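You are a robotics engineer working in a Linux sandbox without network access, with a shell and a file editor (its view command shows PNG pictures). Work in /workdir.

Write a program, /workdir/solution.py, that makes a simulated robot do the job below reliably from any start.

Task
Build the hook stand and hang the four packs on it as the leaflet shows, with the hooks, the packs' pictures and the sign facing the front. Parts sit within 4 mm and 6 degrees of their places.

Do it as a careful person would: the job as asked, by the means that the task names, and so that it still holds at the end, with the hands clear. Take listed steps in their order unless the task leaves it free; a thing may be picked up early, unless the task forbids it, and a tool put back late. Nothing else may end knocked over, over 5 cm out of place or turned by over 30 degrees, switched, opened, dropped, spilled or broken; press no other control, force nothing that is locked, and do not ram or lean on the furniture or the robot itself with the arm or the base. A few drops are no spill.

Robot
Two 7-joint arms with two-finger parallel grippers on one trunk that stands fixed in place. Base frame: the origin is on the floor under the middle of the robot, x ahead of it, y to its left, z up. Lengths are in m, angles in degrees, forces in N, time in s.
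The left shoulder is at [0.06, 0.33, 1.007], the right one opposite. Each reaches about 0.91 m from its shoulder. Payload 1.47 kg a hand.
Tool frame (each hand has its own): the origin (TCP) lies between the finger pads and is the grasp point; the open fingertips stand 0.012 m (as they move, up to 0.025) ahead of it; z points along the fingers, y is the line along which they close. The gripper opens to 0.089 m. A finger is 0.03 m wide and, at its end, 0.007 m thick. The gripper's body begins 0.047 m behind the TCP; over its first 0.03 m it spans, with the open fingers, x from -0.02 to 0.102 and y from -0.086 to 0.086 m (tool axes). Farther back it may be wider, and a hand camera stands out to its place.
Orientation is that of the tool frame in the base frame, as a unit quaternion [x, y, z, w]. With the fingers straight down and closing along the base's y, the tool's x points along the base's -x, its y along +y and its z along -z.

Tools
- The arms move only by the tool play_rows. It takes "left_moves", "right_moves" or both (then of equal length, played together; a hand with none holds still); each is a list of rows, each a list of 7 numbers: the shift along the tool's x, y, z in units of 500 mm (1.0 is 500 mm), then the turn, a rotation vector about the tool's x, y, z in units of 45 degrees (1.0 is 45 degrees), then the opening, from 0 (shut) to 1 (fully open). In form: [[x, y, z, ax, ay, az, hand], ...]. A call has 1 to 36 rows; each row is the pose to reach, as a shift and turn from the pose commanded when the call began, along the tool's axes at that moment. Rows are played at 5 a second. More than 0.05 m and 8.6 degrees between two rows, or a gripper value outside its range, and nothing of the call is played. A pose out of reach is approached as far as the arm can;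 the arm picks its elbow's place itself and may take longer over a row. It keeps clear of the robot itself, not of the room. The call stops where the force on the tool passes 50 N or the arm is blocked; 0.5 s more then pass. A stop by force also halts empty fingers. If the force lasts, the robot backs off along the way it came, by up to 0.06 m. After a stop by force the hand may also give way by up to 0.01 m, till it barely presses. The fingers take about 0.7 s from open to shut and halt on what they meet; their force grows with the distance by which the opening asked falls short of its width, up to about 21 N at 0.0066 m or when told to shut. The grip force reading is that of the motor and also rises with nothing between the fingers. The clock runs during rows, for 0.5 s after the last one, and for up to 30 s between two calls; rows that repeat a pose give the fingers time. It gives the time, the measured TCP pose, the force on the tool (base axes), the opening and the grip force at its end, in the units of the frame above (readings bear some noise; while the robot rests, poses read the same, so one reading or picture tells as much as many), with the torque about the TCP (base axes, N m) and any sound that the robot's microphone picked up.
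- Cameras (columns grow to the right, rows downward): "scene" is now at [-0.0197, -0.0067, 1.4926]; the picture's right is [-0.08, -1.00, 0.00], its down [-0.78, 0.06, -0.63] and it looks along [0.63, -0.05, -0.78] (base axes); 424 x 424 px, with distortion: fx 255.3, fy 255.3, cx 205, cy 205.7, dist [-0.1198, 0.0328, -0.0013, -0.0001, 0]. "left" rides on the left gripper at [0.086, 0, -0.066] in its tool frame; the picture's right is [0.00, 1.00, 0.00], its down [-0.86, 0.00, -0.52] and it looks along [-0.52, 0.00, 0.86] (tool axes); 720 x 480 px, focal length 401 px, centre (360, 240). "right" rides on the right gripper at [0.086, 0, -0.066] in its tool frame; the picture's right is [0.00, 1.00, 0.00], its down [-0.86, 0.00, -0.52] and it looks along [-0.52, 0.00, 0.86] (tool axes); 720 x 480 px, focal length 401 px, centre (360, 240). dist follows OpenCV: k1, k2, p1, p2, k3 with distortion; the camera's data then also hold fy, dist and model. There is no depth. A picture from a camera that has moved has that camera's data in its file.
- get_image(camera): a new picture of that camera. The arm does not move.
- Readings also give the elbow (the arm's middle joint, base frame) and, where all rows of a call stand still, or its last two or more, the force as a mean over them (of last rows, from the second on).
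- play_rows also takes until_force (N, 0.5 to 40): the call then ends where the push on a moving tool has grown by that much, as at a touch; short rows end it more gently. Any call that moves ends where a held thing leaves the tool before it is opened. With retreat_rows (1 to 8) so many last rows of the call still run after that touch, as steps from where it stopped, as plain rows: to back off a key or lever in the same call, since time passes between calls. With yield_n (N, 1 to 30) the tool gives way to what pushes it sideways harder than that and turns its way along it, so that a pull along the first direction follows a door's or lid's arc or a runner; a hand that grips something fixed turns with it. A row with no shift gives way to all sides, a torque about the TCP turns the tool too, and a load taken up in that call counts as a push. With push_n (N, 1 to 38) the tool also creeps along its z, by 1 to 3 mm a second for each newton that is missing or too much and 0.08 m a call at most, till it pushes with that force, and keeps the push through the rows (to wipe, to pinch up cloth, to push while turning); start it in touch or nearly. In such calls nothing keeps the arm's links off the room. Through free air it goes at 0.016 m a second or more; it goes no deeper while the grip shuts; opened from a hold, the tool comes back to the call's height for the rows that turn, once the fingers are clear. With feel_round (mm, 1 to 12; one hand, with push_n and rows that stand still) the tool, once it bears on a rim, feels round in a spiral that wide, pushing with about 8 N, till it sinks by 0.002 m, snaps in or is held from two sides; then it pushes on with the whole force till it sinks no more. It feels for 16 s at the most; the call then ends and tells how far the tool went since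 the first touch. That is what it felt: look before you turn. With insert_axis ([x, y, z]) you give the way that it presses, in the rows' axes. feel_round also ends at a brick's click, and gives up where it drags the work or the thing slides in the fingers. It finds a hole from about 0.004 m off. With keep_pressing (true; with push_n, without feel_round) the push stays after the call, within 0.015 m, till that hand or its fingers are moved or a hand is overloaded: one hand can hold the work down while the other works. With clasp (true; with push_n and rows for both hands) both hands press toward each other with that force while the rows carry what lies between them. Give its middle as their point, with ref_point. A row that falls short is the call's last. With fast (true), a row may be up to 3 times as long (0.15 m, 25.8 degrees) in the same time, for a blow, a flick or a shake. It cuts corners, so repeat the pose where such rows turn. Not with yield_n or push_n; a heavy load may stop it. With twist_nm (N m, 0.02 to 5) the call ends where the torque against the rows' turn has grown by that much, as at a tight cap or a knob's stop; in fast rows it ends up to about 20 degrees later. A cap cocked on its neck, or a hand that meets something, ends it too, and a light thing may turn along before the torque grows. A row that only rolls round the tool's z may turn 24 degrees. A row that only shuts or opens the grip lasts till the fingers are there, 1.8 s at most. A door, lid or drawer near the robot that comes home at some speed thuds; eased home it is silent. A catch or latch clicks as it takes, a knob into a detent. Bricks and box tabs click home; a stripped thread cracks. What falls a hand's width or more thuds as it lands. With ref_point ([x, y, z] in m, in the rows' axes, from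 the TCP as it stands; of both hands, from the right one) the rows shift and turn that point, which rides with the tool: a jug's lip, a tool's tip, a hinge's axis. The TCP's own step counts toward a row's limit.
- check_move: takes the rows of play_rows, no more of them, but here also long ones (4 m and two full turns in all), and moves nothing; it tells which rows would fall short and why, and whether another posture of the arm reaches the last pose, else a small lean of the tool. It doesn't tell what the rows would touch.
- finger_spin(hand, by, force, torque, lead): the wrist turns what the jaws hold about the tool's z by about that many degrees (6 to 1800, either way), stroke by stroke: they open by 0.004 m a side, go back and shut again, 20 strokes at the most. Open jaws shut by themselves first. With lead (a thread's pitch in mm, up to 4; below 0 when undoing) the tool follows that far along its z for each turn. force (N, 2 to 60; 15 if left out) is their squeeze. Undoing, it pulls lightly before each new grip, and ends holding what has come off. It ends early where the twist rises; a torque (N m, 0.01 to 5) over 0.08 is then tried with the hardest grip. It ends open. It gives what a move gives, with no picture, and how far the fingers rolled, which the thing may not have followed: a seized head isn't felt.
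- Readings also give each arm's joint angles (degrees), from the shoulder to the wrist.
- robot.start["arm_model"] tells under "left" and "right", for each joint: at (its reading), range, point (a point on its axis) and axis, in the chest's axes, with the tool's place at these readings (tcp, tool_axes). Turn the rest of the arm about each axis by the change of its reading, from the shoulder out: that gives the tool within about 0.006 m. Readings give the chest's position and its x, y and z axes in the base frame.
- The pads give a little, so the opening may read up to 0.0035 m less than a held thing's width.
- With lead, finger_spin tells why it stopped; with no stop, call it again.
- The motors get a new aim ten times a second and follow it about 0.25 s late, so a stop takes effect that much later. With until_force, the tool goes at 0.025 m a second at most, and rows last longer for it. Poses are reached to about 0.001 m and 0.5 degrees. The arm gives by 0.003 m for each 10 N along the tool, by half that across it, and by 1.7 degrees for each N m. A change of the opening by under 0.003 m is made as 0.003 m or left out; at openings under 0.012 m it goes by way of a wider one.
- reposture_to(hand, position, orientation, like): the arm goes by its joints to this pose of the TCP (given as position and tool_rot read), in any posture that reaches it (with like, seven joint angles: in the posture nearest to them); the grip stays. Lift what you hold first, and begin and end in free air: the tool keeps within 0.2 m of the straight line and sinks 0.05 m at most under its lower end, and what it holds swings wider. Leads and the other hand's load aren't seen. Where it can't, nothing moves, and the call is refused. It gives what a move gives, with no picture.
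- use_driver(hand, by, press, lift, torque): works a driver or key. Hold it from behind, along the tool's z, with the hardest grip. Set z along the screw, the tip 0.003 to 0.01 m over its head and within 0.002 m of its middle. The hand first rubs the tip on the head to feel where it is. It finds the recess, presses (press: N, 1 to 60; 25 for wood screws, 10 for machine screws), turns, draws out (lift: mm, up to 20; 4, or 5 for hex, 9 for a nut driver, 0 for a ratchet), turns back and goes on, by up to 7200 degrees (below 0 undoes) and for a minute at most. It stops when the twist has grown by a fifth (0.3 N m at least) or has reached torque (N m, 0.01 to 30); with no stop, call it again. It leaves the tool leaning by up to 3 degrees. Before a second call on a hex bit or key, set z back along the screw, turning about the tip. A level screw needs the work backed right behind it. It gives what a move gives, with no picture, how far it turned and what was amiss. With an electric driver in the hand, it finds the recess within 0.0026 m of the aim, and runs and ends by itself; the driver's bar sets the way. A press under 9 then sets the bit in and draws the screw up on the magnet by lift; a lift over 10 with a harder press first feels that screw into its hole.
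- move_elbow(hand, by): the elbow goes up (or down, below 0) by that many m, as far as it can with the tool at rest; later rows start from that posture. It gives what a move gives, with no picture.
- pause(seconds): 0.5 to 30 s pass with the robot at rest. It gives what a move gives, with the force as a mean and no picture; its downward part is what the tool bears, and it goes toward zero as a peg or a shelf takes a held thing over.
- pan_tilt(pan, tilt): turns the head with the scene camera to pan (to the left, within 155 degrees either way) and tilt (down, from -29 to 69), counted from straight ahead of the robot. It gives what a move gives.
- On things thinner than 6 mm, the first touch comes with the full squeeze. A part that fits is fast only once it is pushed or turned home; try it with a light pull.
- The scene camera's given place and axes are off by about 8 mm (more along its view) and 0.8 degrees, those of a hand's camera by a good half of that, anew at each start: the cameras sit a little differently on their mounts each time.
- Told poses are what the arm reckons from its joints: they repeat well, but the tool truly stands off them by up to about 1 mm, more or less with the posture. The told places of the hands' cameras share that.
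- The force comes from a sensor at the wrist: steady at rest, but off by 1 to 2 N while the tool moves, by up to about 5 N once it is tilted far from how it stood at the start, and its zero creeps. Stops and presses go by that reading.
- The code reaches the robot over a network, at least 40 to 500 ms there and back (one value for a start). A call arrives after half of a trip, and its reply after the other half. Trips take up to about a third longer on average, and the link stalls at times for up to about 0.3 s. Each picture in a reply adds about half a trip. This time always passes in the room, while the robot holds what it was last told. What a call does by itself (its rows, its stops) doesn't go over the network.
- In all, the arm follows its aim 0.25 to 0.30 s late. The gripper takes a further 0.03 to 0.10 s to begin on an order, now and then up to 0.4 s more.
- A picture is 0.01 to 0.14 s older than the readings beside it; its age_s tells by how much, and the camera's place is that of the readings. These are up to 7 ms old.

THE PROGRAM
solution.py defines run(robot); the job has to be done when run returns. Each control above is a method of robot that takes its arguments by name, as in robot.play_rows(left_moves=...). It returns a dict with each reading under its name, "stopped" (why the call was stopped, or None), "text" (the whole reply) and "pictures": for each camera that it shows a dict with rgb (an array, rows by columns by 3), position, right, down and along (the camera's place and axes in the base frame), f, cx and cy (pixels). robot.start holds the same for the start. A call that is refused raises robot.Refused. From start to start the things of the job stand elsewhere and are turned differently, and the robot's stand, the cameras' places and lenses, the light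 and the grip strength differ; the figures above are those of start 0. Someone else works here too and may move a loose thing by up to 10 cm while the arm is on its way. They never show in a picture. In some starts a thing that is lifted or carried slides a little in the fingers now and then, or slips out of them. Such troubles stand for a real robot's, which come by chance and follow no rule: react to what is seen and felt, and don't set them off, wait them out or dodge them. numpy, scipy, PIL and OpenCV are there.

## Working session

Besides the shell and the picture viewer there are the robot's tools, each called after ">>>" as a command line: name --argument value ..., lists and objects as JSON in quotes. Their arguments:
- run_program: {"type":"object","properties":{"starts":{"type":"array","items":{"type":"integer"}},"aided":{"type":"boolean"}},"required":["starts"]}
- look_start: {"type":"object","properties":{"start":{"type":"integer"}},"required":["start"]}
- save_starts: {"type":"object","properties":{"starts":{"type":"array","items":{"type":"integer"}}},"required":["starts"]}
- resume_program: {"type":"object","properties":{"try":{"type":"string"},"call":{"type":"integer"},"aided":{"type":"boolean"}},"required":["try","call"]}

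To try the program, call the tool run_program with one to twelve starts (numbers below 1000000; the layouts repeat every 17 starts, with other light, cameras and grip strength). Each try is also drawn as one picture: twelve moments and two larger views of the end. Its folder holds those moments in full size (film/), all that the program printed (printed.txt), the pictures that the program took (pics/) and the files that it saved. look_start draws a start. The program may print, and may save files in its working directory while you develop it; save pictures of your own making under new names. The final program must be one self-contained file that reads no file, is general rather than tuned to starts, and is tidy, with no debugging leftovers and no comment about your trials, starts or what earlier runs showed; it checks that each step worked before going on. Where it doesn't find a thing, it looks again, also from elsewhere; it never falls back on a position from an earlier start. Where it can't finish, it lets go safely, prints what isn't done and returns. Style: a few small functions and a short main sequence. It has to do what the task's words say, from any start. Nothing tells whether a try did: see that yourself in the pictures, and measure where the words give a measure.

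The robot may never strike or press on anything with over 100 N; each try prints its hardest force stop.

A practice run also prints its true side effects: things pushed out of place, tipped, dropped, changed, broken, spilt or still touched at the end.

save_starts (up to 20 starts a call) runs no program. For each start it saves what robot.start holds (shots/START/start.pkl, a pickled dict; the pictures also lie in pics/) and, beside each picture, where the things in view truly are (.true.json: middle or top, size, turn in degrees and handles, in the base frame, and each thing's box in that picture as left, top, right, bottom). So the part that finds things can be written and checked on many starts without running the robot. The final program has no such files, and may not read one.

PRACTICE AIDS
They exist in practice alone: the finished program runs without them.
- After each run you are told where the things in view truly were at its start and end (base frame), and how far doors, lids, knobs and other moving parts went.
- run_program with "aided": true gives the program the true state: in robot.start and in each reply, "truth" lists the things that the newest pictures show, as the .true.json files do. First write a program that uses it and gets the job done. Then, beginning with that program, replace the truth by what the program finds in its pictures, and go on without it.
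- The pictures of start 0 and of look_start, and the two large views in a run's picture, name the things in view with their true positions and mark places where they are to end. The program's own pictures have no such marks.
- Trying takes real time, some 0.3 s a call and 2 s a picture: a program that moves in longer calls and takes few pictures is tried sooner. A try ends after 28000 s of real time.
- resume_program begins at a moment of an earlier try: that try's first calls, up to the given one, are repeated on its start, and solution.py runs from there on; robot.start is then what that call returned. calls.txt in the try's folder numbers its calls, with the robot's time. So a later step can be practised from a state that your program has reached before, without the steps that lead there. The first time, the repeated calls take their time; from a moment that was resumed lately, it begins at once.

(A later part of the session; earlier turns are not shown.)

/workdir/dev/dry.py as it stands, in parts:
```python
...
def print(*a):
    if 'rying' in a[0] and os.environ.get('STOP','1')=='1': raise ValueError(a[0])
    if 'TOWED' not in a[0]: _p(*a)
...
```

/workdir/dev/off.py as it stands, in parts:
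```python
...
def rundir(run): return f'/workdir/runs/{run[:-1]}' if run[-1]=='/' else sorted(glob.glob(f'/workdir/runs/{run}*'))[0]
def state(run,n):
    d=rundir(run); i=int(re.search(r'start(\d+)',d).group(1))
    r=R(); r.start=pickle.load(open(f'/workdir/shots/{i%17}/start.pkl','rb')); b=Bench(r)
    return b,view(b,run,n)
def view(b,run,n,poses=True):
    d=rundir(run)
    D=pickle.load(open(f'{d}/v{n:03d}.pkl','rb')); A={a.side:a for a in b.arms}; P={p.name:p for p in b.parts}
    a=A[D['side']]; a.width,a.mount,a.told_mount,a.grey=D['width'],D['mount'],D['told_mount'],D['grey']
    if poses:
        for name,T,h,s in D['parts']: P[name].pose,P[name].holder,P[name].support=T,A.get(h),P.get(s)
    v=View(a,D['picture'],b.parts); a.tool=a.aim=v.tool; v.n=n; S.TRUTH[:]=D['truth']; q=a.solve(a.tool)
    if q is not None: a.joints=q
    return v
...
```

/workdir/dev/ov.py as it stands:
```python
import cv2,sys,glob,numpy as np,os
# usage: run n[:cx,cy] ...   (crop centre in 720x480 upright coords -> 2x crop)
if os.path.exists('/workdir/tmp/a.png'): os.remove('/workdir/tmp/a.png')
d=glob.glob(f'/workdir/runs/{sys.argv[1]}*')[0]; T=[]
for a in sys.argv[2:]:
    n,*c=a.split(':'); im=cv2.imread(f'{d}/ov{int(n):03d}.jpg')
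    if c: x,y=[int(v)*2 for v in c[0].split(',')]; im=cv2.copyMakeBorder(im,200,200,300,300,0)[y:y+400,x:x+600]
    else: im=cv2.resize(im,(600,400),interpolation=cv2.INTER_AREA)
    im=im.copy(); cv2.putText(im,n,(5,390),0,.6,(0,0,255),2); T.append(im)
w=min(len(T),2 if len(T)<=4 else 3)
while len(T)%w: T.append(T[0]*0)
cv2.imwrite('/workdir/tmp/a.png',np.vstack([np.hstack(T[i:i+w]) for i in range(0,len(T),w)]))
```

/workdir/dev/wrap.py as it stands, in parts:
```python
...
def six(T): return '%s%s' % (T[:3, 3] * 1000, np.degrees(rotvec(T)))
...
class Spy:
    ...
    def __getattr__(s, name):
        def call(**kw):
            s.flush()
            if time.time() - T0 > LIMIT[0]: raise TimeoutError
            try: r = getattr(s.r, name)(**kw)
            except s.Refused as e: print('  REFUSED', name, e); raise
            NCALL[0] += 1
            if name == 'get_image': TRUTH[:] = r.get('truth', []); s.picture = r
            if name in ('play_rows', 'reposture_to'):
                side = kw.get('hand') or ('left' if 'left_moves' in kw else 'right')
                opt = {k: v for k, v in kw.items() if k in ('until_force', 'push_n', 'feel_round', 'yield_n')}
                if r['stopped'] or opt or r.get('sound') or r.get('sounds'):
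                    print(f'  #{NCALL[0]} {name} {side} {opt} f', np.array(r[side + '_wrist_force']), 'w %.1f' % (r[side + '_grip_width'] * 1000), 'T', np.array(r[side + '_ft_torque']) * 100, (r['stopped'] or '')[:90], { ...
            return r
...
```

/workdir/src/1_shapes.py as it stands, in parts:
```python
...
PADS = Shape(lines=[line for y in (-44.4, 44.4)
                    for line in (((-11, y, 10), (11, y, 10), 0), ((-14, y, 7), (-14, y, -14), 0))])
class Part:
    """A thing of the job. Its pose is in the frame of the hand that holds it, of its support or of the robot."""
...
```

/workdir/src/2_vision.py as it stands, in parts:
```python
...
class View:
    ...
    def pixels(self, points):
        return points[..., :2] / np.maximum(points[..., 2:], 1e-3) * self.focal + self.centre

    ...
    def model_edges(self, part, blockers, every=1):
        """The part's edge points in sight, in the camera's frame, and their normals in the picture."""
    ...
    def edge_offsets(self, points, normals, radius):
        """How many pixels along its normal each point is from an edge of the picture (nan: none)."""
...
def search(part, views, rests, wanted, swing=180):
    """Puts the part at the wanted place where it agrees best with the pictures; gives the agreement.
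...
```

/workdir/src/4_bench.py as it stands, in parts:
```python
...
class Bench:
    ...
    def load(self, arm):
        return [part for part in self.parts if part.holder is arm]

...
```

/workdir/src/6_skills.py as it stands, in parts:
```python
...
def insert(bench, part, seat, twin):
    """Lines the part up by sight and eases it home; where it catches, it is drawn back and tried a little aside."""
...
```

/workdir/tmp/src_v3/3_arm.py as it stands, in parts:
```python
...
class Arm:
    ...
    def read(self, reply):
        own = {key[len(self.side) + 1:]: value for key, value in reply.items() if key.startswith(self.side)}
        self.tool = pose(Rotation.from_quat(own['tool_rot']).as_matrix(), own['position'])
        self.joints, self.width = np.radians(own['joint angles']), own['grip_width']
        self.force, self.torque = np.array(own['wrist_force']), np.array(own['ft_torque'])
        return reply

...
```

```bash
cd /workdir; sed -n 140,183p runs/024_start22/printed.txt | sed 's/play_rows //; s/until_force/uf/; s/  */ /g' | cut -c1-170; sed -n '296,322p' runs/024_start22/calls.txt | cut -c1-200;  python3 - <<'E'
import pickle,glob
for f in sorted(glob.glob('runs/024_start22/v[23]*.pkl')):
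    D=pickle.load(open(f,'rb')); t=[t for t in D['truth'] if 'board' in t['name']]
    if 270<int(f[-7:-4])<330: print(f[-8:],D['side'],t and (t[0]['centre'],t[0]['yaw']))
E
python3 dev/ov.py 024_start22 283 308 318
```

```text
 v278 fit hook 3 moved [ 0.2 0.2 -0.1][ 0. 0. -0.2] agree 0.86 err [-0.4 -0.3 0.2] yaw -0.6 tilt 2.7/3 
 misfit hook 3 1.6 2.7deg [ 0.2 0.2 -0.1]
 misfit hook 3 0.3 0.2deg [ 0.2 0.2 -0.1]
#278 PLAN hook 2 left w 15 at [-0. 0. 14.] tilt 0 cam [-1. 0. -0.] cost 0.0 cpu 119
 v284 fit hook 2 moved [-0.1 0.4 -0.1][-0. 0. 0.] agree 0.68 err [-0.1 0.9 0.1] yaw 0.4 tilt 1.9/2 
 #286 left {'uf': 5} f [-0.3 0.1 0.2] w 28.9 T [-1. -7. -1.] 
 #288 left {'uf': 10} f [ 0.2 0.4 -0.5] w 14.9 T [-5. 0. -3.] 
 v292 fit base moved [0.7 0.1 0.1][-0. -0. 0.] agree 0.87 err [-0.1 0.7 0.8] yaw -0.3 tilt 0.0/0 
 v292 fit cross bar moved [ 0.2 -0.4 0. ][ 0.1 -0. 0. ] agree 0.90 err [-0.6 -0.9 0.9] yaw -0.4 tilt 0.4/0 
 v292 track hook 2 moved [-0. -0.1 -0. ][ 0. 0. -0.] agree 0.90 err [-0.5 0.7 -0.8] yaw -0.3 tilt 0.0/1 
 #293 left {'uf': 8} f [ 0. 0.4 -0.3] w 14.9 T [-4. 0. -1.] 
 v295 fit base moved [ 0. -0.2 0.1][-0. -0. -0.] agree 0.81 err [0. 0.7 0.9] yaw -0.4 tilt 0.0/0 
 v295 fit cross bar moved [0.1 0. 0.2][0. 0.1 0. ] agree 0.80 err [-0.5 -1. 1.2] yaw -0.4 tilt 0.5/0 
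 v295 track hook 2 moved [-0. -0. -0.][ 0. 0. -0.] agree 0.92 err [-0.3 0.6 -0.1] yaw -0.3 tilt 0.0/1 
 #296 left {'uf': 8} f [-0.1 0.3 -0.4] w 14.9 T [-3. -4. -1.] 
 #297 left {'uf': 5} f [0. 0.6 2.6] w 14.9 T [-1. 1. 0.] 
 v299 fit base moved [-0. 0.5 0.1][ 0. -0. -0.] agree 0.94 err [-0.5 0.7 1. ] yaw -0.4 tilt 0.0/0 
 v299 fit cross bar moved [ 0.2 0.3 -0.2][-0. 0.1 0.1] agree 0.72 err [-0.7 -0.2 1.1] yaw -0.4 tilt 0.6/0 
 v299 track hook 2 moved [ 0. -0.1 -0. ][-0. -0. 0.] agree 0.87 err [-0.7 0.5 -0.2] yaw -0.3 tilt 0.1/1 
 misfit hook 2 1.0 0.1deg [ 0.5 0.2 -0.8]
 v303 fit hook 2 moved [ 0. 0.2 -0. ][-0.2 0.1 0.6] agree 0.81 err [-1.2 0.4 -0.7] yaw 0.2 tilt 2.5/0 
 misfit hook 2 1.5 2.6deg [ 0. 0.2 -0. ]
 misfit hook 2 0.4 0.6deg [ 0. 0.2 -0. ]
#303 PLAN hook 1 left w 15 at [ 3.1 0. 13.7] tilt 10 cam [-1. 0. 0.2] cost 0.8 cpu 124
 v309 fit hook 1 moved [ 0.4 0.1 -0.1][ 0.2 -0. 0.2] agree 0.88 err [-0.3 -0.4 -0.1] yaw 0.6 tilt 2.2/3 
 #311 left {'uf': 5} f [ 0.5 -0.1 0. ] w 28.9 T [1. 5. 0.] 
 #313 left {'uf': 10} f [ 0.9 0.4 -2.5] w 15.1 T [-11. 22. -1.] 
 v318 fit base moved [-0.2 -0.3 0. ][-0. -0. 0.] agree 0.62 err [-0.2 0.5 1. ] yaw -0.4 tilt 0.0/0 
 v318 fit cross bar moved [-0.8 -0.1 -0. ][ 0.1 -0.1 -0. ] agree 0.87 err [-0.5 -0.7 1.1] yaw -0.4 tilt 0.4/0 
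 v318 track hook 1 moved [-0.1 -0. -0.1][ 0. -0. -0.] agree 0.88 err [-0.4 0.2 0.2] yaw -0.4 tilt 0.2/2 
 #319 left {'uf': 8} f [-0.3 0.2 -0.1] w 14.9 T [ 0. -5. -1.] 
 v321 fit base moved [-0.1 -0.2 0. ][-0. -0. -0.] agree 0.64 err [-0.1 0.4 1. ] yaw -0.4 tilt 0.0/0 
 v321 fit cross bar moved [-0. -0.1 0. ][0.2 0. 0.1] agree 0.84 err [-0.5 -0.7 1.2] yaw -0.3 tilt 0.3/0 
 v321 track hook 1 moved [-0.1 -0. -0.1][ 0. 0. -0.] agree 0.89 err [ 0.1 -0.2 -0.5] yaw -0.4 tilt 0.2/2 
 #322 left {'uf': 8} f [-0.3 0.4 -0.1] w 14.9 T [-2. -5. -1.] 
 #323 left {'uf': 5} f [-0.2 0.5 3.1] w 14.9 T [-3. 1. -1.] 
 v325 fit base moved [ 0. -0. 0.][-0. -0. 0.] agree 0.64 err [-0. 0.5 1. ] yaw -0.4 tilt 0.0/0 
 v325 fit cross bar moved [0.3 0.6 0. ][-0. -0.1 -0.1] agree 0.67 err [ 0.1 -0. 1.2] yaw -0.4 tilt 0.2/0 
 v325 track hook 1 moved [-0.1 -0. -0.1][ 0. 0. -0.] agree 0.96 err [-0.3 0.2 -0.3] yaw -0.5 tilt 0.1/2 
 misfit hook 1 0.4 0.1deg [-0.3 0.2 0. ]
 v329 fit hook 1 moved [-0. 0.3 -0.1][-0. 0.1 -0.2] agree 0.92 err [-0.9 0.5 0.2] yaw -0.6 tilt 2.6/2 
 misfit hook 1 1.7 2.7deg [-0. 0.3 -0.1]
 misfit hook 1 0.4 0.2deg [-0. 0.3 -0.1]
#329 PLAN yellow pack right w 40 at [ 0. 1.7 81.7] tilt -10 cam [-0. 1. -0.2] cost 0.0 cpu 131
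296 660.1 s play_rows
297 663.0 s play_rows
298 664.3 s pause
299 664.7 s get_image
300 666.8 s play_rows
301 668.6 s play_rows
302 670.0 s pause
303 670.3 s get_image
304 675.0 s play_rows
305 676.9 s reposture_to
306 681.7 s reposture_to
307 682.9 s reposture_to
308 684.3 s pause
309 684.8 s get_image
310 686.3 s play_rows
311 689.0 s play_rows
312 690.7 s play_rows
313 693.7 s play_rows
314 695.6 s reposture_to
315 700.3 s reposture_to
316 701.6 s reposture_to
317 702.9 s pause
318 703.3 s get_image
319 705.5 s play_rows
320 706.8 s pause
321 707.1 s get_image
322 708.6 s play_rows
v274.pkl left ([0.717, 0.213, 0.765], -66.0)
v278.pkl left ([0.717, 0.213, 0.765], -66.0)
v284.pkl left ([0.717, 0.213, 0.765], -66.0)
v292.pkl left []
v295.pkl left []
v299.pkl left ([0.717, 0.213, 0.765], -66.0)
v303.pkl left []
v309.pkl left ([0.717, 0.213, 0.765], -66.0)
v318.pkl left ([0.659, -0.028, 0.775], -139.0)
v321.pkl left ([0.659, -0.028, 0.775], -139.0)
v325.pkl left ([0.659, -0.028, 0.775], -139.0)
v329.pkl left ([0.659, -0.028, 0.775], -139.0)[ WARN:0@0.009] global loadsave.cpp:275 findDecoder imread_('/workdir/runs/024_start22/ov283.jpg'): can't open/read file: check file path/integrity
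Traceback (most recent call last):
  File "/workdir/dev/ov.py", line 8, in <module>
    else: im=cv2.resize(im,(600,400),interpolation=cv2.INTER_AREA)
             ~~~~~~~~~~^^^^^^^^^^^^^^^^^^^^^^^^^^^^^^^^^^^^^^^^^^^
cv2.error: OpenCV(4.12.0) /io/opencv/modules/imgproc/src/resize.cpp:4208: error: (-215:Assertion failed) !ssize.empty() in function 'resize'
```

```bash
cd /workdir; python3 dev/ov.py 024_start22 284 309 318 329; ls runs/024_start22/film; python3 - <<'E'
import cv2
im=cv2.imread('runs/024_start22/film.png'); print(im.shape)
E
```

```text
00_0s.png
01_32s.png
02_88s.png
03_128s.png
04_178s.png
05_235s.png
06_317s.png
07_398s.png
08_494s.png
09_614s.png
10_807s.png
11_928s.png
(1000, 1280, 3)
```

View /workdir/tmp/a.png

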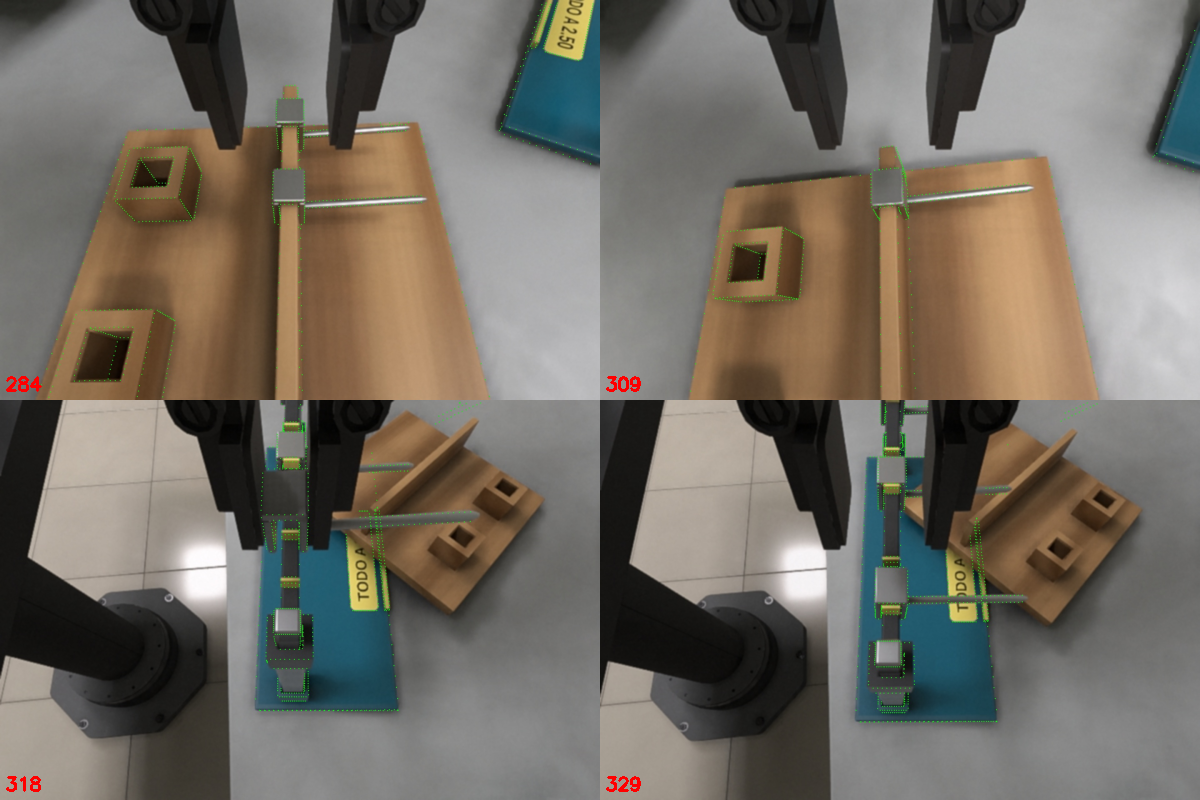

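View /workdir/runs/024_start22/film.png

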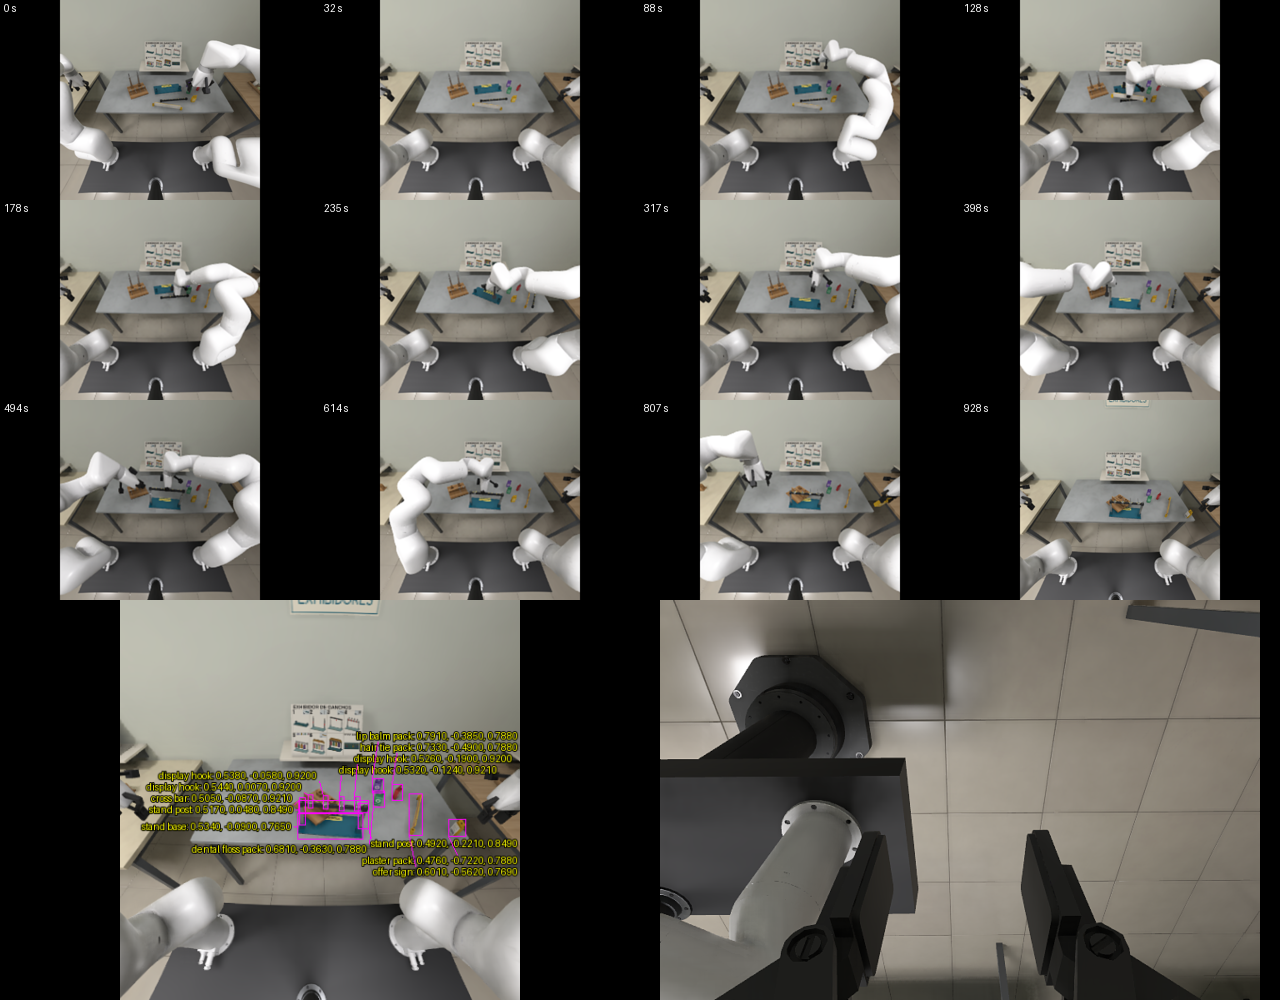

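```bash
cd /workdir; cat > tmp/lift.py <<'E'
import re,glob,collections,numpy as np
R=collections.defaultdict(list)
for f in sorted(glob.glob('runs/0[12]*/printed.txt')):
    L=open(f).read().split('\n'); name=None; a=None
    for l in L:
        m=re.search(r'PLAN (\w+ ?\w*)',l)
        if m: name=m.group(1); name='pack' if 'pack' in name else name.split()[0]; a=None; continue
        m=re.search(r"until_force': (\d+)\} f \[(.*?)\] w (\S+) T \[(.*?)\]",l)
        if m and name:
            F=np.array(m.group(2).split(),float); T=np.array(m.group(4).split(),float)
            if m.group(1)=='5' and a is None: a=F,T
            elif m.group(1)=='10' and a is not None: R[name].append((F[2]-a[0][2],np.linalg.norm(T-a[1]),f[5:17],l.split()[0])); name=None
for k,v in R.items():
    z=np.array([x[0] for x in v]); t=np.array([x[1] for x in v])
    print(k,len(v),'dz',np.round(np.percentile(z,[0,1,5,50,95,100]),1),'T',np.round(np.percentile(t,[50,95,99,100]),1),[(round(x[0],1),round(x[1]),*x[2:]) for x in sorted(v)[:4]])
E
python3 tmp/lift.py | sed 's/np.float64//g'; grep -n 'PLAN\|TOW\|LOCATE\|rying' runs/024_start24/printed.txt | cut -c1-130
```

```text
cross 58 dz [-1.7 -1.6 -1.5 -1.2 -0.9 -0.4] T [ 4.2 11.1 16.2 20.4] [((-1.7), 6, '021_start0/p', '#264'), ((-1.6), 5, '020_start13/', '#58'), ((-1.6), 6, '020_start3/p', '#57'), ((-1.5), 2, '020_start0/p', '#58')]
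post 64 dz [-1.5 -1.4 -1.3 -0.9 -0.5 -0.3] T [3.7 7.8 9.  9.5] [((-1.5), 4, '020_start0/p', '#249'), ((-1.4), 5, '016_start19/', '#121'), ((-1.4), 7, '022_start18/', '#110'), ((-1.3), 4, '024_start26/', '#73')]
hook 111 dz [-3.  -2.5 -0.8 -0.4  0.   0.3] T [ 4.1 10.2 20.5 20.8] [((-3.0), 21, '023_start28/', '#639'), ((-2.5), 21, '024_start22/', '#313'), ((-2.3), 19, '022_start16/', '#257'), ((-1.0), 2, '022_start29/', '#429')]
pack 103 dz [-0.9 -0.9 -0.7 -0.3  0.   0.1] T [ 3.3  8.  12.7 15.9] [((-0.9), 2, '016_start12/', '#331'), ((-0.9), 4, '021_start0/p', '#561'), ((-0.8), 7, '022_start13/', '#436'), ((-0.7), 4, '024_start29/', '#419')]
sign 36 dz [-1.1 -1.1 -1.1 -0.7 -0.4 -0.1] T [3.1 7.4 7.7 7.7] [((-1.1), 3, '024_start32/', '#41'), ((-1.1), 5, '022_start23/', '#40'), ((-1.1), 4, '024_start29/', '#457'), ((-1.0), 4, '020_start10/', '#412')]
1:TOW 60.38 [(-0.135, 525.0, 2.0, -91), (0.135, 493.0, 14.0, -105)] ['sign', 'cross bar']
2:#32 PLAN sign right w 4 at [-0.   0.  48.6] tilt 0 cam [1. 0. 0.] cost 0.0 cpu 44
8:#48 PLAN cross bar right w 8 at [-0.   0.  29.8] tilt 0 cam [-1.  0. -0.] cost 0.0 cpu 60
14:#63 PLAN base left w 25 at [-125.1   30.    48.3] tilt 50 cam [-0.6  0.   0.8] cost 0.0 cpu 61
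18:#77 LOCATE base
22:#84 PLAN base right w 25 at [135.   30.   52.9] tilt 0 cam [-0.  1.  0.] cost 0.0 cpu 69
26:#95 LOCATE base
30:TOW 0.03 [] []
31:#103 PLAN post 2 left w 10 at [ -0.   -0.  192.9] tilt -0 cam [-0.  1.  0.] cost 0.0 cpu 75
40:Trying again: the base is not where it was.
41:#127 LOCATE base
60:#156 PLAN post 1 left w 10 at [ -0.   -1.2 192.8] tilt 10 cam [-0.   1.   0.2] cost 0.0 cpu 89
83:#201 PLAN cross bar right w 8 at [-0.   0.  29.8] tilt -0 cam [-1.  0. -0.] cost 0.0 cpu 100
106:#234 PLAN hook 1 left w 15 at [-0.  0. 14.] tilt -0 cam [1. 0. 0.] cost 0.0 cpu 115
128:#260 PLAN hook 2 left w 15 at [-0.  0. 14.] tilt 0 cam [-1.  0. -0.] cost 0.0 cpu 123
134:Trying again: the cross bar is not where it was.
136:Trying again: the left arm was stopped (left hand): the held thing left the tool; the commanded pose is now the measured one.
137:#278 LOCATE base
145:#287 LOCATE hook 2
151:#304 PLAN hook 2 left w 15 at [-0.  0. 14.] tilt 2 cam [-1.  0. -0.] cost 0.0 cpu 143
172:#327 PLAN hook 3 left w 15 at [-0.  0. 14.] tilt 0 cam [-1.  0. -0.] cost 0.0 cpu 150
192:#353 PLAN hook 4 left w 15 at [-3.1  0.  13.7] tilt -10 cam [-1.   0.  -0.2] cost 0.0 cpu 155
216:#379 PLAN yellow pack right w 40 at [-0.  -0.  81.9] tilt 0 cam [-0. -1. -0.] cost 0.0 cpu 165
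236:#404 PLAN green pack right w 40 at [-0.  -0.  81.9] tilt -0 cam [-0.  1.  0.] cost 0.0 cpu 172
257:#431 PLAN purple pack right w 40 at [-0.  -1.7 81.7] tilt 10 cam [-0.   1.   0.2] cost 0.0 cpu 177
280:#458 PLAN red pack right w 40 at [-0.  -1.7 81.7] tilt -10 cam [-0.  -1.  -0.2] cost 0.0 cpu 186
302:#498 PLAN sign right w 4 at [ 1.1  0.  48.5] tilt -10 cam [ 1.   0.  -0.2] cost 0.0 cpu 191
```

```bash
cd /workdir; python3 - <<'E'
import pickle,glob,numpy as np
last=None
for f in sorted(glob.glob('runs/024_start24/v*.pkl')):
    D=pickle.load(open(f,'rb')); t=[(np.rint(np.array(t['centre'])*1000).astype(int).tolist(),t['yaw'],t['tilt']) for t in D['truth'] if 'hook' in t['name'] and t['tilt']>6]
    if t and t!=last: print(f[-8:],D['side'],t); last=t
E
```

```text
v260.pkl left [([517, 101, 922], -104.0, 14)]
v283.pkl left [([589, 568, 749], -170.0, 7), ([517, 101, 922], -104.0, 14)]
v316.pkl left [([517, 101, 922], -104.0, 14)]
v327.pkl left [([516, 101, 922], -104.0, 14)]
v349.pkl left [([517, 101, 922], -104.0, 14)]
v375.pkl left [([517, 102, 922], -104.0, 14)]
v379.pkl left [([517, 101, 922], -104.0, 14)]
v454.pkl right [([516, 101, 922], -104.0, 14)]
v458.pkl right [([516, 102, 921], -104.0, 15)]
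v481.pkl right [([515, 102, 921], -104.0, 15)]
v524.pkl right [([515, 102, 922], -104.0, 14)]
v530.pkl right [([515, 102, 921], -104.0, 14)]
```

```bash
cd /workdir; sed -n '31,45p;83,136p' runs/024_start24/printed.txt | sed 's/play_rows //; s/until_force/uf/; s/  */ /g' | cut -c1-170; python3 dev/ov.py 024_start24 249 252 256 260
```

```text
#103 PLAN post 2 left w 10 at [ -0. -0. 192.9] tilt -0 cam [-0. 1. 0.] cost 0.0 cpu 75
 v108 fit post 2 moved [ 1.8 0.5 -0. ][-0.1 0. -0.8] agree 0.74 err [-0.3 1.1 -0. ] yaw -1.3 tilt 0.1/0 
 #110 left {'uf': 5} f [ 0. -0.4 -0.2] w 23.5 T [6. 1. 1.] 
 #112 left {'uf': 10} f [-0.2 -0.2 -1.2] w 9.9 T [ 3. -1. 0.] 
 v117 fit base moved [ 1.5 -0. 0.1][-0. 0. 0.] agree 0.63 err [0. 1.4 0.4] yaw 0.5 tilt 0.1/0 
 v117 best post 2 2 0.74 [555.6 139. 915.1] err [-0.4 1. -0.9] yaw -0.4 tilt 0.9/0 cpu 79
 v117 track post 2* moved [-0. -2.6 -0.9][-0.9 -0.1 -0. ] agree 0.74 err [-0.4 1. -0.9] yaw -0.4 tilt 0.9/0 [-0.2 -0.2 0.3][-0.1 0. -0.3]
 #121 left {'uf': 8} f [ 0.1 -0.1 -1.3] w 9.9 T [2. 3. 0.] 
 v123 fit base moved [-0. 0.4 0.1][-0. 0. -0.1] agree 0.69 err [0.4 1.4 0.5] yaw 0.4 tilt 0.1/0 
Trying again: the base is not where it was.
#127 LOCATE base
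 v134 best base 2 0.77 [494.1 10.6 765.8] err [-0.9 -0.4 0.8] yaw 0.3 tilt 0.0/0 cpu 80
 v131 best base 2 0.77 [494.1 10.6 765.7] err [-0.9 -0.4 0.7] yaw 0.3 tilt 0.0/0 cpu 82
 #134 located, moved [ 2. -0.8 0.2][ 0.1 0.1 -0.1] err [-0.9 -0.4 0.7] yaw 0.3 tilt 0.0/0
 v138 fit base moved [-2.1 0.6 0.1][-0. 0. 0.1] agree 0.69 err [0.2 1.4 0.7] yaw 0.4 tilt 0.0/0 
#201 PLAN cross bar right w 8 at [-0. 0. 29.8] tilt -0 cam [-1. 0. -0.] cost 0.0 cpu 100
 v207 fit cross bar moved [-0.2 -0.1 0.1][ 0. -0. -0.] agree 0.70 err [-0.1 0.3 0. ] yaw 0.1 tilt 0.0/0 
 #209 right {'uf': 5} f [-0.3 -0.2 -0.3] w 21.5 T [ 6. -4. 1.] 
 #211 right {'uf': 10} f [ 0. 0.2 -1.1] w 8.1 T [-1. 1. 0.] 
 v216 fit post 1 moved [-0. 0. 0.][-0. 0. 0.] agree 0.00 err [-0. 0.3 1.1] yaw 1.0 tilt 0.1/0 UNSEEN
 v216 fit post 2 moved [-0. 0. 0.][-0. -0. -0.] agree 0.00 err [ 64.4 262.9 2.1] yaw 0.5 tilt 0.3/0 UNSEEN
 v219 best cross bar 1 0.79 [ 525. 5.3 1001.5] err [-1. 1.3 2.5] yaw -0.0 tilt 0.1/0 cpu 104
 v219 track cross bar* moved [0.5 0.1 2.2][-0. -0.1 -0.1] agree 0.80 err [-0.9 1.2 2.4] yaw 0.0 tilt 0.1/0 [-0.4 2.2 1. ][-0.2 0.1 0.3]
 #220 right {'uf': 8} f [-0.4 -0.1 -1.1] w 8.1 T [ 4. -6. 2.] 
 v222 fit post 1 moved [-0. 0. 0.][-0. 0. 0.] agree 0.00 err [-0. 0.3 1.1] yaw 1.0 tilt 0.1/0 UNSEEN
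 v222 fit post 2 moved [0. 0. 0.][-0. -0. -0.] agree 0.48 err [0.4 0.9 2.1] yaw 0.5 tilt 0.3/0 UNSEEN
 v224 best cross bar 1 0.81 [524.2 5.5 968.2] err [-0.8 1.5 1.2] yaw 0.0 tilt 0.2/0 cpu 106
 v224 track cross bar* moved [ 0.2 0.1 -0.3][-0. 0.1 -0. ] agree 0.81 err [-0.7 1.4 1.1] yaw 0.0 tilt 0.2/0 [-0.5 1.2 0.8][-0.3 0.1 0.3]
 #225 right {'uf': 8} f [-0.2 0. -1.2] w 8.1 T [ 2. -2. 1.] 
 #226 right {'uf': 5} f [-0.7 -0.1 3. ] w 8.1 T [-4. -6. 4.] 
 v228 fit post 1 moved [ 0. -0. 0.][ 0. -0. -0.] agree 0.00 err [-1. 0.3 1.1] yaw 1.0 tilt 0.1/0 UNSEEN
 v228 fit post 2 moved [0. 0. 0.][-0. -0. -0.] agree 0.08 err [-0.6 -0.1 2.1] yaw 0.5 tilt 0.3/0 UNSEEN
 v230 best cross bar 1 0.78 [524.2 5.2 923.1] err [-0.8 0.2 2.1] yaw 0.1 tilt 0.2/0 cpu 108
 v230 track cross bar* moved [-0.5 0. 0.4][ 0. -0.3 0.1] agree 0.77 err [-0.8 0.2 2.1] yaw 0.1 tilt 0.2/0 [-0.7 2.5 1.6][-0.2 0.1 0.4]
 misfit cross bar 1.2 0.2deg [-0.3 1. 0.6]
 v234 fit cross bar moved [-0.5 -0.5 -0.1][-0. 0.8 0. ] agree 0.65 err [-0.3 0.8 1.3] yaw 0.2 tilt 0.7/0 
 misfit cross bar 0.6 0.8deg [ 0.5 0.5 -0.1]
 misfit cross bar 0.6 0.8deg [ 0.5 0.5 -0.1]
#234 PLAN hook 1 left w 15 at [-0. 0. 14.] tilt -0 cam [1. 0. 0.] cost 0.0 cpu 115
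 v240 fit hook 1 moved [ 1.2 0.3 -0.1][-0.1 -0.2 -0.7] agree 0.61 err [-0.2 1.8 0.1] yaw -1.1 tilt 1.9/1 
 #242 left {'uf': 5} f [ 0.3 -0.3 -0.1] w 29.3 T [4. 4. 0.] 
 #244 left {'uf': 10} f [ 0.2 -0.3 -0.6] w 14.8 T [ 4. 4. -1.] 
 v249 fit base moved [ 1.2 -2.3 0. ][-0. -0. -0.] agree 0.79 err [-0.9 0.6 1.8] yaw 0.2 tilt 0.1/0 
 v249 fit cross bar moved [-0.7 -1.8 0. ][ 0.2 -0.5 -0.2] agree 0.83 err [-1.2 -1. 1.4] yaw -0.0 tilt 0.3/0 
 v249 best hook 1 1 0.91 [518.4 109.3 960.7] err [ 0.4 3.3 -5.3] yaw -0.1 tilt 1.5/1 cpu 117
 v249 track hook 1 moved [-0.6 -0.1 -5.4][-0.2 1.4 -0.1] agree 0.91 err [ 0.4 3.3 -5.3] yaw -0.1 tilt 1.5/1 
 #250 left {'uf': 8} f [ 0.4 -0.3 -0.3] w 14.8 T [4. 6. 0.] 
 v252 fit base moved [ 0.1 -0.4 -0. ][-0. -0. -0.1] agree 0.93 err [-1.3 0.6 1.8] yaw 0.1 tilt 0.1/0 
 v252 fit cross bar moved [-0.2 -0.3 0. ][ 0. -0.2 0.2] agree 0.86 err [-1.4 -1.3 1.4] yaw 0.1 tilt 0.2/0 
 v252 best hook 1 1 0.88 [516.9 106.4 946.3] err [-0.1 2.4 -4.7] yaw -0.1 tilt 0.9/1 cpu 118
 v252 track hook 1 moved [-0. -0. -0.][-0. 0. -0.] agree 0.83 err [ 0. 2.7 -5.1] yaw -0.1 tilt 0.1/1 
 #253 left {'uf': 8} f [ 0.5 -0.3 -0.4] w 14.8 T [4. 8. 0.] 
 #254 left {'uf': 5} f [ 0.4 -0.3 -0.3] w 14.8 T [4. 8. 0.] 
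 v256 fit base moved [ 0.4 0.1 -0. ][-0. -0. -0.] agree 0.92 err [-1.4 0.2 1.7] yaw 0.1 tilt 0.1/0 
 v256 fit cross bar moved [-0.1 -0. 0. ][0. 0. 0.1] agree 0.65 err [-1.4 -1.8 1.3] yaw 0.2 tilt 0.2/0 
 v256 track hook 1 moved [-0. 0. 0.][-0. 0. -0.] agree 0.93 err [ 0.2 2.8 -4.9] yaw -0.1 tilt 0.1/1 
 misfit hook 1 1.9 0.3deg [-0.1 0.2 -1.8]
 v260 fit hook 1 moved [ 0. -0.2 0.1][ 0.2 -0.1 0.8] agree 0.64 err [ 0. 4. -1.5] yaw 1.0 tilt 2.9/14 
 misfit hook 1 1.6 3.0deg [ 0. -0.2 0. ]
 misfit hook 1 0.5 0.9deg [ 0. -0.2 0.1]
#260 PLAN hook 2 left w 15 at [-0. 0. 14.] tilt 0 cam [-1. 0. -0.] cost 0.0 cpu 123
 v266 fit hook 2 moved [-0.3 0.3 -0.1][ 0. -0. -0.1] agree 0.90 err [1.5 2.4 0.1] yaw -0.5 tilt 2.0/2 
 #268 left {'uf': 5} f [ 0.5 -0.1 -0.4] w 28.7 T [2. 8. 0.] 
 #270 left {'uf': 10} f [ 0.5 -0.4 -0.7] w 14.8 T [ 6. 8. -1.] 
 v275 fit base moved [-0.8 1.2 -0. ][-0. 0. 0.1] agree 0.81 err [0. 0.7 1.7] yaw 0.2 tilt 0.1/0 
 v275 fit cross bar moved [-0. 0. 0.][-0. -0. -0.] agree 0.28 err [-0. -1.3 1.3] yaw 0.2 tilt 0.2/1 UNSEEN
Trying again: the cross bar is not where it was.
 #277 reposture_to left {} f [ 0.1 2.9 -0.8] w 0.0 T [-22. 6. 1.] stopped (left hand): the held thing left the tool; the commanded pose is now the measured {'heard': 'thu
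Trying again: the left arm was stopped (left hand): the held thing left the tool; the commanded pose is now the measured one.
```

View /workdir/tmp/a.png

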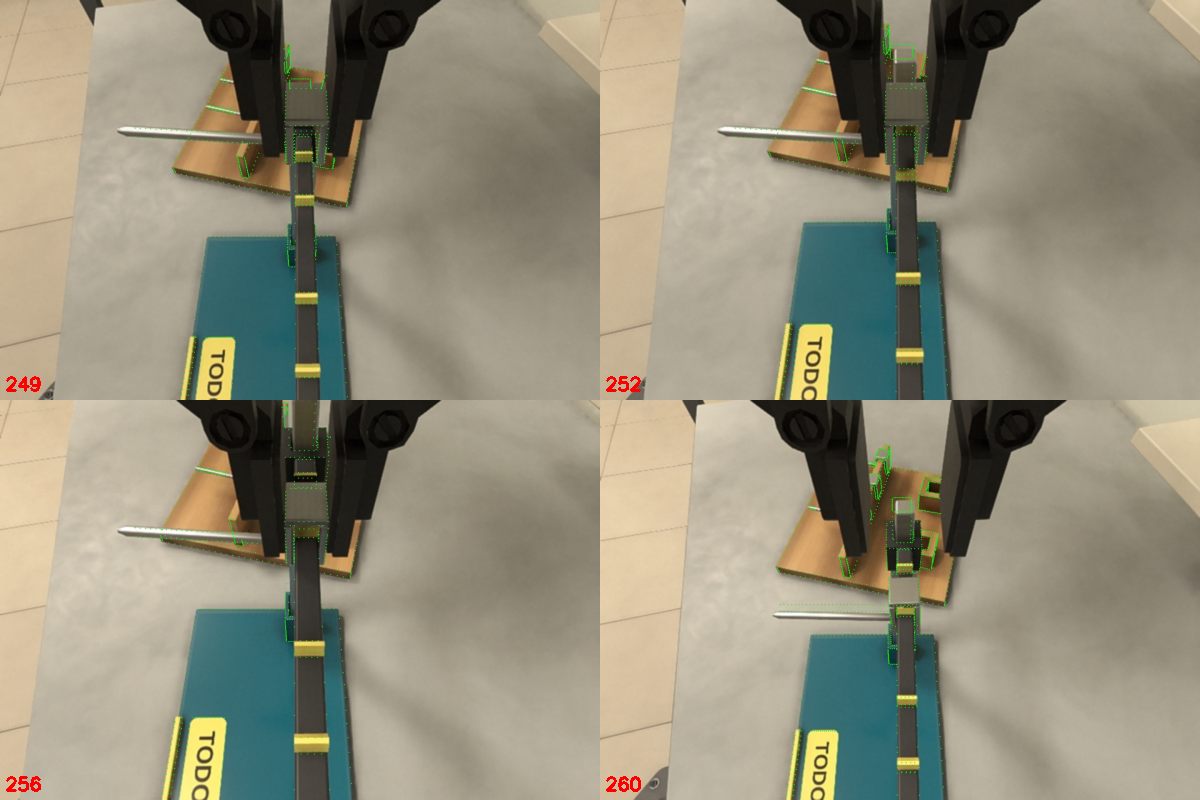

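```bash
cd /workdir; cat > tmp/c1.py <<'E'
import sys; sys.path.insert(0,'dev')
from off import *
out=[]
for run,n in (('024_start24',103),('024_start24',240),('024_start26',69)):
    b,v=state(run,n)
    for m in (7,):
        v=view(b,run,m,poses=False)
        D=pickle.load(open(rundir(run)+'/v%03d.pkl'%n,'rb')); print(run,n,D['side'],v.arm.side)
        if D['side']!=v.arm.side: continue
        v.arm.mount=D['mount']; v.arm.grey=D['grey']; print(six(inv(D['told_mount'])@D['mount']), v.width)
        p=Part('pads',PADS,np.eye(4),v.arm); v.parts=[]
        im=cv2.resize(np.uint8(np.clip(v.image*2,0,255))[...,::-1],None,fx=4,fy=4,interpolation=cv2.INTER_CUBIC); P,N=v.model_edges(p,[]); U=v.pixels(P)
        for u in U: cv2.circle(im,tuple(int(round(a)) for a in (u+.5)*4-.5),2,(0,255,0),-1)
        out.append(np.hstack([cv2.getRectSubPix(im,(500,400),tuple(U[k].mean(0)*4)) for k in (U[:,0]<360,U[:,0]>360)]))
        print(np.round(v.edge_offsets(P,N,6),1))
cv2.imwrite('tmp/a.png',np.vstack(out))
E
ls runs/024_start26/v0*.pkl | head -20 | tr '\n' ' '; python3 tmp/c1.py
```

```text
runs/024_start26/v004.pkl runs/024_start26/v007.pkl runs/024_start26/v010.pkl runs/024_start26/v013.pkl runs/024_start26/v017.pkl runs/024_start26/v020.pkl runs/024_start26/v023.pkl runs/024_start26/v026.pkl runs/024_start26/v029.pkl runs/024_start26/v032.pkl runs/024_start26/v037.pkl runs/024_start26/v045.pkl runs/024_start26/v048.pkl runs/024_start26/v051.pkl runs/024_start26/v053.pkl runs/024_start26/v057.pkl runs/024_start26/v059.pkl runs/024_start26/v063.pkl runs/024_start26/v069.pkl runs/024_start26/v077.pkl 024_start24 103 left left
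[ 3.7 -2.2 -1.9][ 0.1 -0.2  0.3] 0.0887
[-0.1 -0.1 -0.1 -0.   0.   0.1  0.1  0.1  0.2  0.2  0.2  2.1  2.1  2.2  2.2  2.2  2.3  2.4  2.5  2.5 -0.1 -0.2 -0.2 -0.1 -0.2 -0.3 -0.3 -0.1 -0.2 -0.2 -0.2 -3.8 -3.8 -3.9 -3.8 -4.  -4.1 -4.1 -4.2
 -4.3 -4.3]
024_start24 240 left left
[ 3.7 -2.2 -1.9][ 0.1 -0.2  0.3] 0.0887
[-0.1 -0.1 -0.1 -0.   0.   0.1  0.1  0.1  0.2  0.2  0.2  2.1  2.1  2.2  2.2  2.2  2.3  2.4  2.5  2.5 -0.1 -0.2 -0.2 -0.1 -0.2 -0.3 -0.3 -0.1 -0.2 -0.2 -0.2 -3.8 -3.8 -3.9 -3.8 -4.  -4.1 -4.1 -4.2
 -4.3 -4.3]
024_start26 69 left left
[0.3 0.2 0.9][0.2 0.3 0.6] 0.0889
[ 0.3  0.3  0.4  0.4  0.4  0.5  0.5  0.5  0.5  0.6  0.6  0.5  0.5  0.5  0.5  0.6  0.5  0.5  0.6  0.6 -0.   0.1  0.1  0.   0.1  0.1  0.2  0.2  0.2  0.2  0.3  0.   0.   0.1  0.1  0.   0.1  0.1  0.1
  0.1  0.1]
```

View /workdir/tmp/a.png

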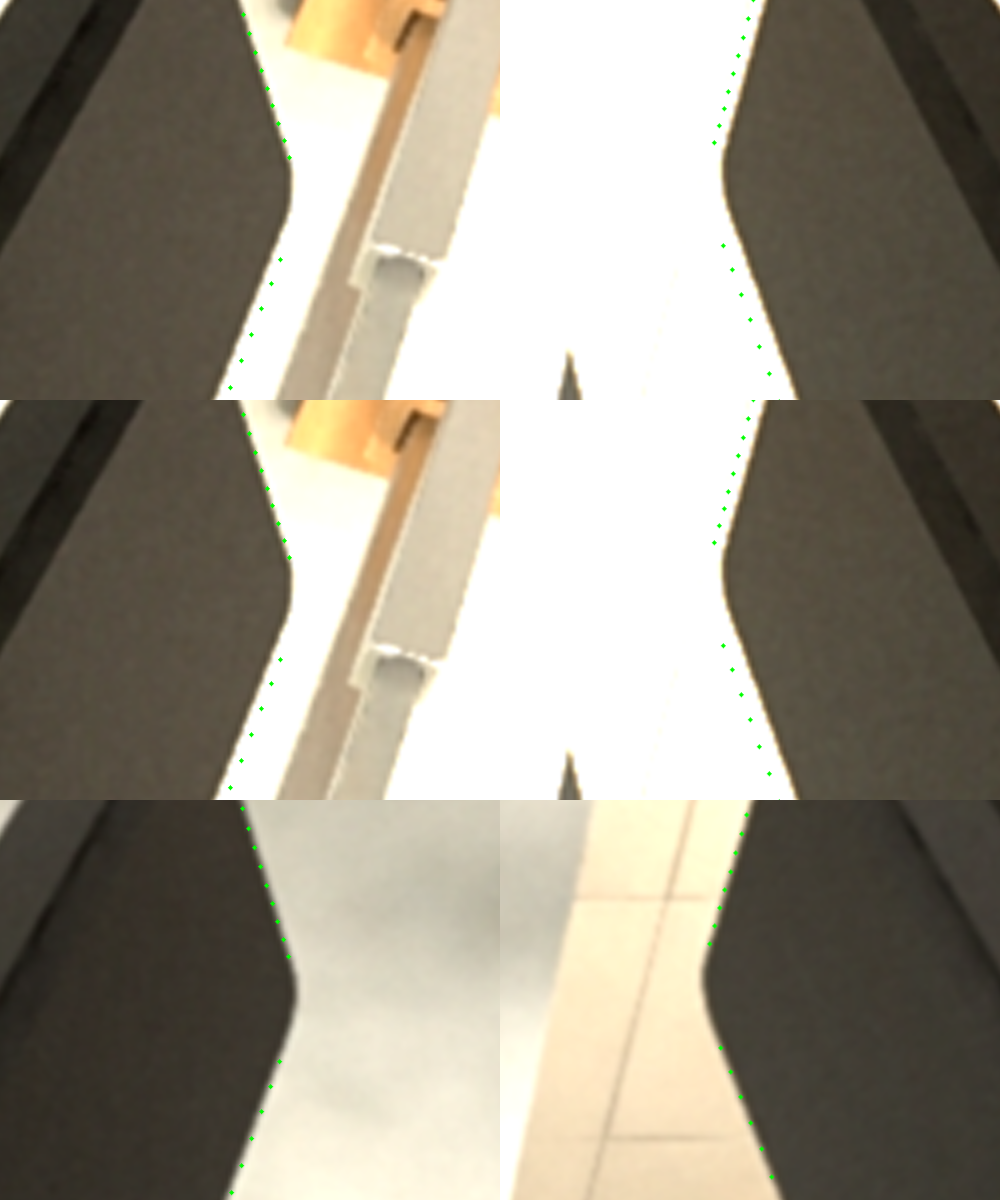

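```bash
cd /workdir; cat > tmp/c2.py <<'E'
import sys; sys.path.insert(0,'dev')
from off import *
for d in sorted(glob.glob('runs/02[0-4]*')):
    run=d[5:]+'/'; ns=sorted(int(f.split('/v')[-1][:-4]) for f in glob.glob(d+'/v*.pkl'))
    if len(ns)<12 or ns[0]>10: continue
    b,_=state(run,ns[0]); s=''
    for side,m in (('left',ns[1]),('right',ns[5])):
        D=next((D for n in ns[9:] if (D:=pickle.load(open(d+'/v%03d.pkl'%n,'rb')))['side']==side),None)
        if D is None: continue
        v=view(b,run,m,poses=False); v.arm.mount=D['mount']; v.parts=[]
        P,N=v.model_edges(Part('pads',PADS,np.eye(4),v.arm),[]); o=v.edge_offsets(P,N,6)
        s+=' %s %s'%(np.array([np.nanmedian(o[a:c]) for a,c in ((0,11),(11,20),(20,31),(31,41))]), six(inv(D['told_mount'])@D['mount']))
    print(run,re.sub(' +',' ',s))
E
python3 tmp/c2.py
```

```text
020_start0/  [ 0.1 0.3 0.1 -0.3] [-1.2 -3.5 -9.2][-0.6 -0.4 -0.2] [ 0.2 0.3 -1.1 0.3] [ 2.2 -0.6 -5.2][-0.2 -0.2 0.3]
020_start10/  [ 0.1 -0.6 -0. 0.5] [ 1.7 -5.6 -0.9][ 0.6 -0.4 -0.4] [ 0.5 -2.2 -0.1 1.3] [-1.7 -4.8 3.3][-0.6 0.2 0.2]
020_start13/  [-0. -0.3 -3.1 2.4] [-1.7 0.3 -5. ][ 0.1 0.4 -0.2] [ 0.2 -0.4 -0.6 0.2] [-2.9 2.4 0.6][ 0.4 -0.1 0.1]
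020_start3/  [ 0.2 0.1 0.1 -0.6] [ 1.2 -10.4 -3. ][ 0. -0.4 -0. ] [ 0. -0.1 -0.2 0. ] [-3.6 0.1 3.2][-0.3 -0.4 0.2]
021_start0/  [ 0.2 0.3 0.1 -0.4] [-1.2 -3.5 -9.1][-0.6 -0.4 -0.2] [ 0.2 0.5 -1.2 0.2] [ 2. -0.7 -5.2][-0.2 -0.1 0.2]
021_start13/  [ 0.1 -2.4 -0.2 1.2] [-1.1 1.1 -5.6][ 0.2 0.4 -0.2] [ 0. -0.4 -0.2 0. ] [-2.9 2.4 0.5][ 0.4 -0. 0.1]
021_start16/  [ 0.2 -0.2 -0.1 1. ] [-2.3 -4.5 1.4][-0.2 -0.4 -0.1] [-0.1 -0.7 1.6 0.1] [-1.5 1.7 -2.3][-0.2 -0.3 0.3]
021_start19/  [ 0.2 0.1 0. -0.5] [-1.8 -0.1 -2.2][-0.4 -0.2 0.3] [-0.1 0.3 -0.2 -0.5] [ 2.1 1.2 -2.2][-0.3 0.2 -0. ]
022_start13/  [ 0.1 -2.4 -0.2 1.2] [-1.1 1. -5.6][ 0.1 0.4 -0.2] [-0.3 -0.5 -0.1 0.1] [-3. 2.4 0.4][ 0.4 -0.1 0.1]
022_start16/  [ 0.2 -0.5 -0.1 1.2] [-2.3 -4.3 1.4][-0.2 -0.5 -0.1] [ 0.3 -0. 0.2 0.5] [-1.7 1.2 -1.9][-0.2 -0.2 0.3]
022_start18/  [ 0.5 -0.1 -0.6 -0.2] [-5.2 1.8 -4.3][ 0.3 0.1 -0.4] [-0. 0.3 0. -0. ] [ 0.6 3.8 -1.2][0.2 0.1 0.7]
022_start23/  [-0. -0.3 -0.1 0.2] [1.2 0.9 5.7][ 0. -0. 0.2] [ 0. -0.3 -0.2 0.1] [-6.2 2.1 -2.8][ 0.1 0. -0.1]
022_start25/  [ 0. 0.5 -2.2 2.9] [-0.4 -4.5 0.7][ 0.1 -0.3 0.2] [ 1.2 -1. -0.9 1. ] [ 1.3 0.3 -3.9][-0.2 -0.4 0.2]
022_start29/  [ 0.1 1.5 0.2 -0.4] [ -3.7 -2.7 -14.5][ 0.6 -0.4 0. ] [-0.5 1.9 -0.1 -0.2] [2.7 1.7 1.8][ 0. -0.1 0.4]
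023_start26/  [0.4 0.5 0.1 0.1] [0.3 0.2 0.9][0.2 0.3 0.6] [-0.2 2.3 -0.2 -0.8] [ 4.7 1.6 -3.2][ 0. -0.4 0.2]
023_start28/  [ 0.2 -0.2 0.1 0.4] [-3.8 -3.1 4.8][ 0.2 -0.2 -0.1] [ 0.3 -0.1 -0. 0.2] [ 0.4 2.1 -2.4][0.2 0.4 0.1]
024_start22/  [ 0.1 -0. -0.2 -0.2] [-3.2 -2.9 3.3][-0.1 -0.3 0. ] [ 0.1 0.2 -0.6 0.1] [ 1.6 4.7 -8.7][-0.3 -0. 0.4]
024_start24/  [ 0.1 2.2 -0.2 -4. ] [ 3.7 -2.2 -1.9][ 0.1 -0.2 0.3] [-0.1 2. -0.4 -1.2] [-1.2 -7.8 -0.4][-0.4 0.1 0.1]
024_start25/  [ 0.1 0.9 -2.8 2.9] [-0.5 -4.7 0.9][ 0.1 -0.2 0.2] [ 1.5 -1.6 -0.4 0.8] [ 1.5 0.4 -3.8][-0.2 -0.4 0.2]
024_start26/  [0.5 0.5 0.1 0.1] [0.3 0.2 0.9][0.2 0.3 0.6] [-0.2 1.8 -0.1 -0.6] [ 4.7 1.9 -3.1][ 0. -0.4 0.1]
024_start29/  [ 0.1 1.2 0.2 -0.2] [ -3.7 -2.5 -14.5][ 0.7 -0.4 0. ] [-0.2 1.3 -0.1 -0. ] [2.8 1.9 1.9][ 0.1 -0.1 0.4]
024_start32/  [-0.2 -0.2 -0.1 -0. ] [ 2.5 -3. -2.8][-0.5 -0.4 0.3] [ 0.1 -0.1 -0.3 0.3] [0.9 3.6 3.1][-0. 0. 0.2]
```

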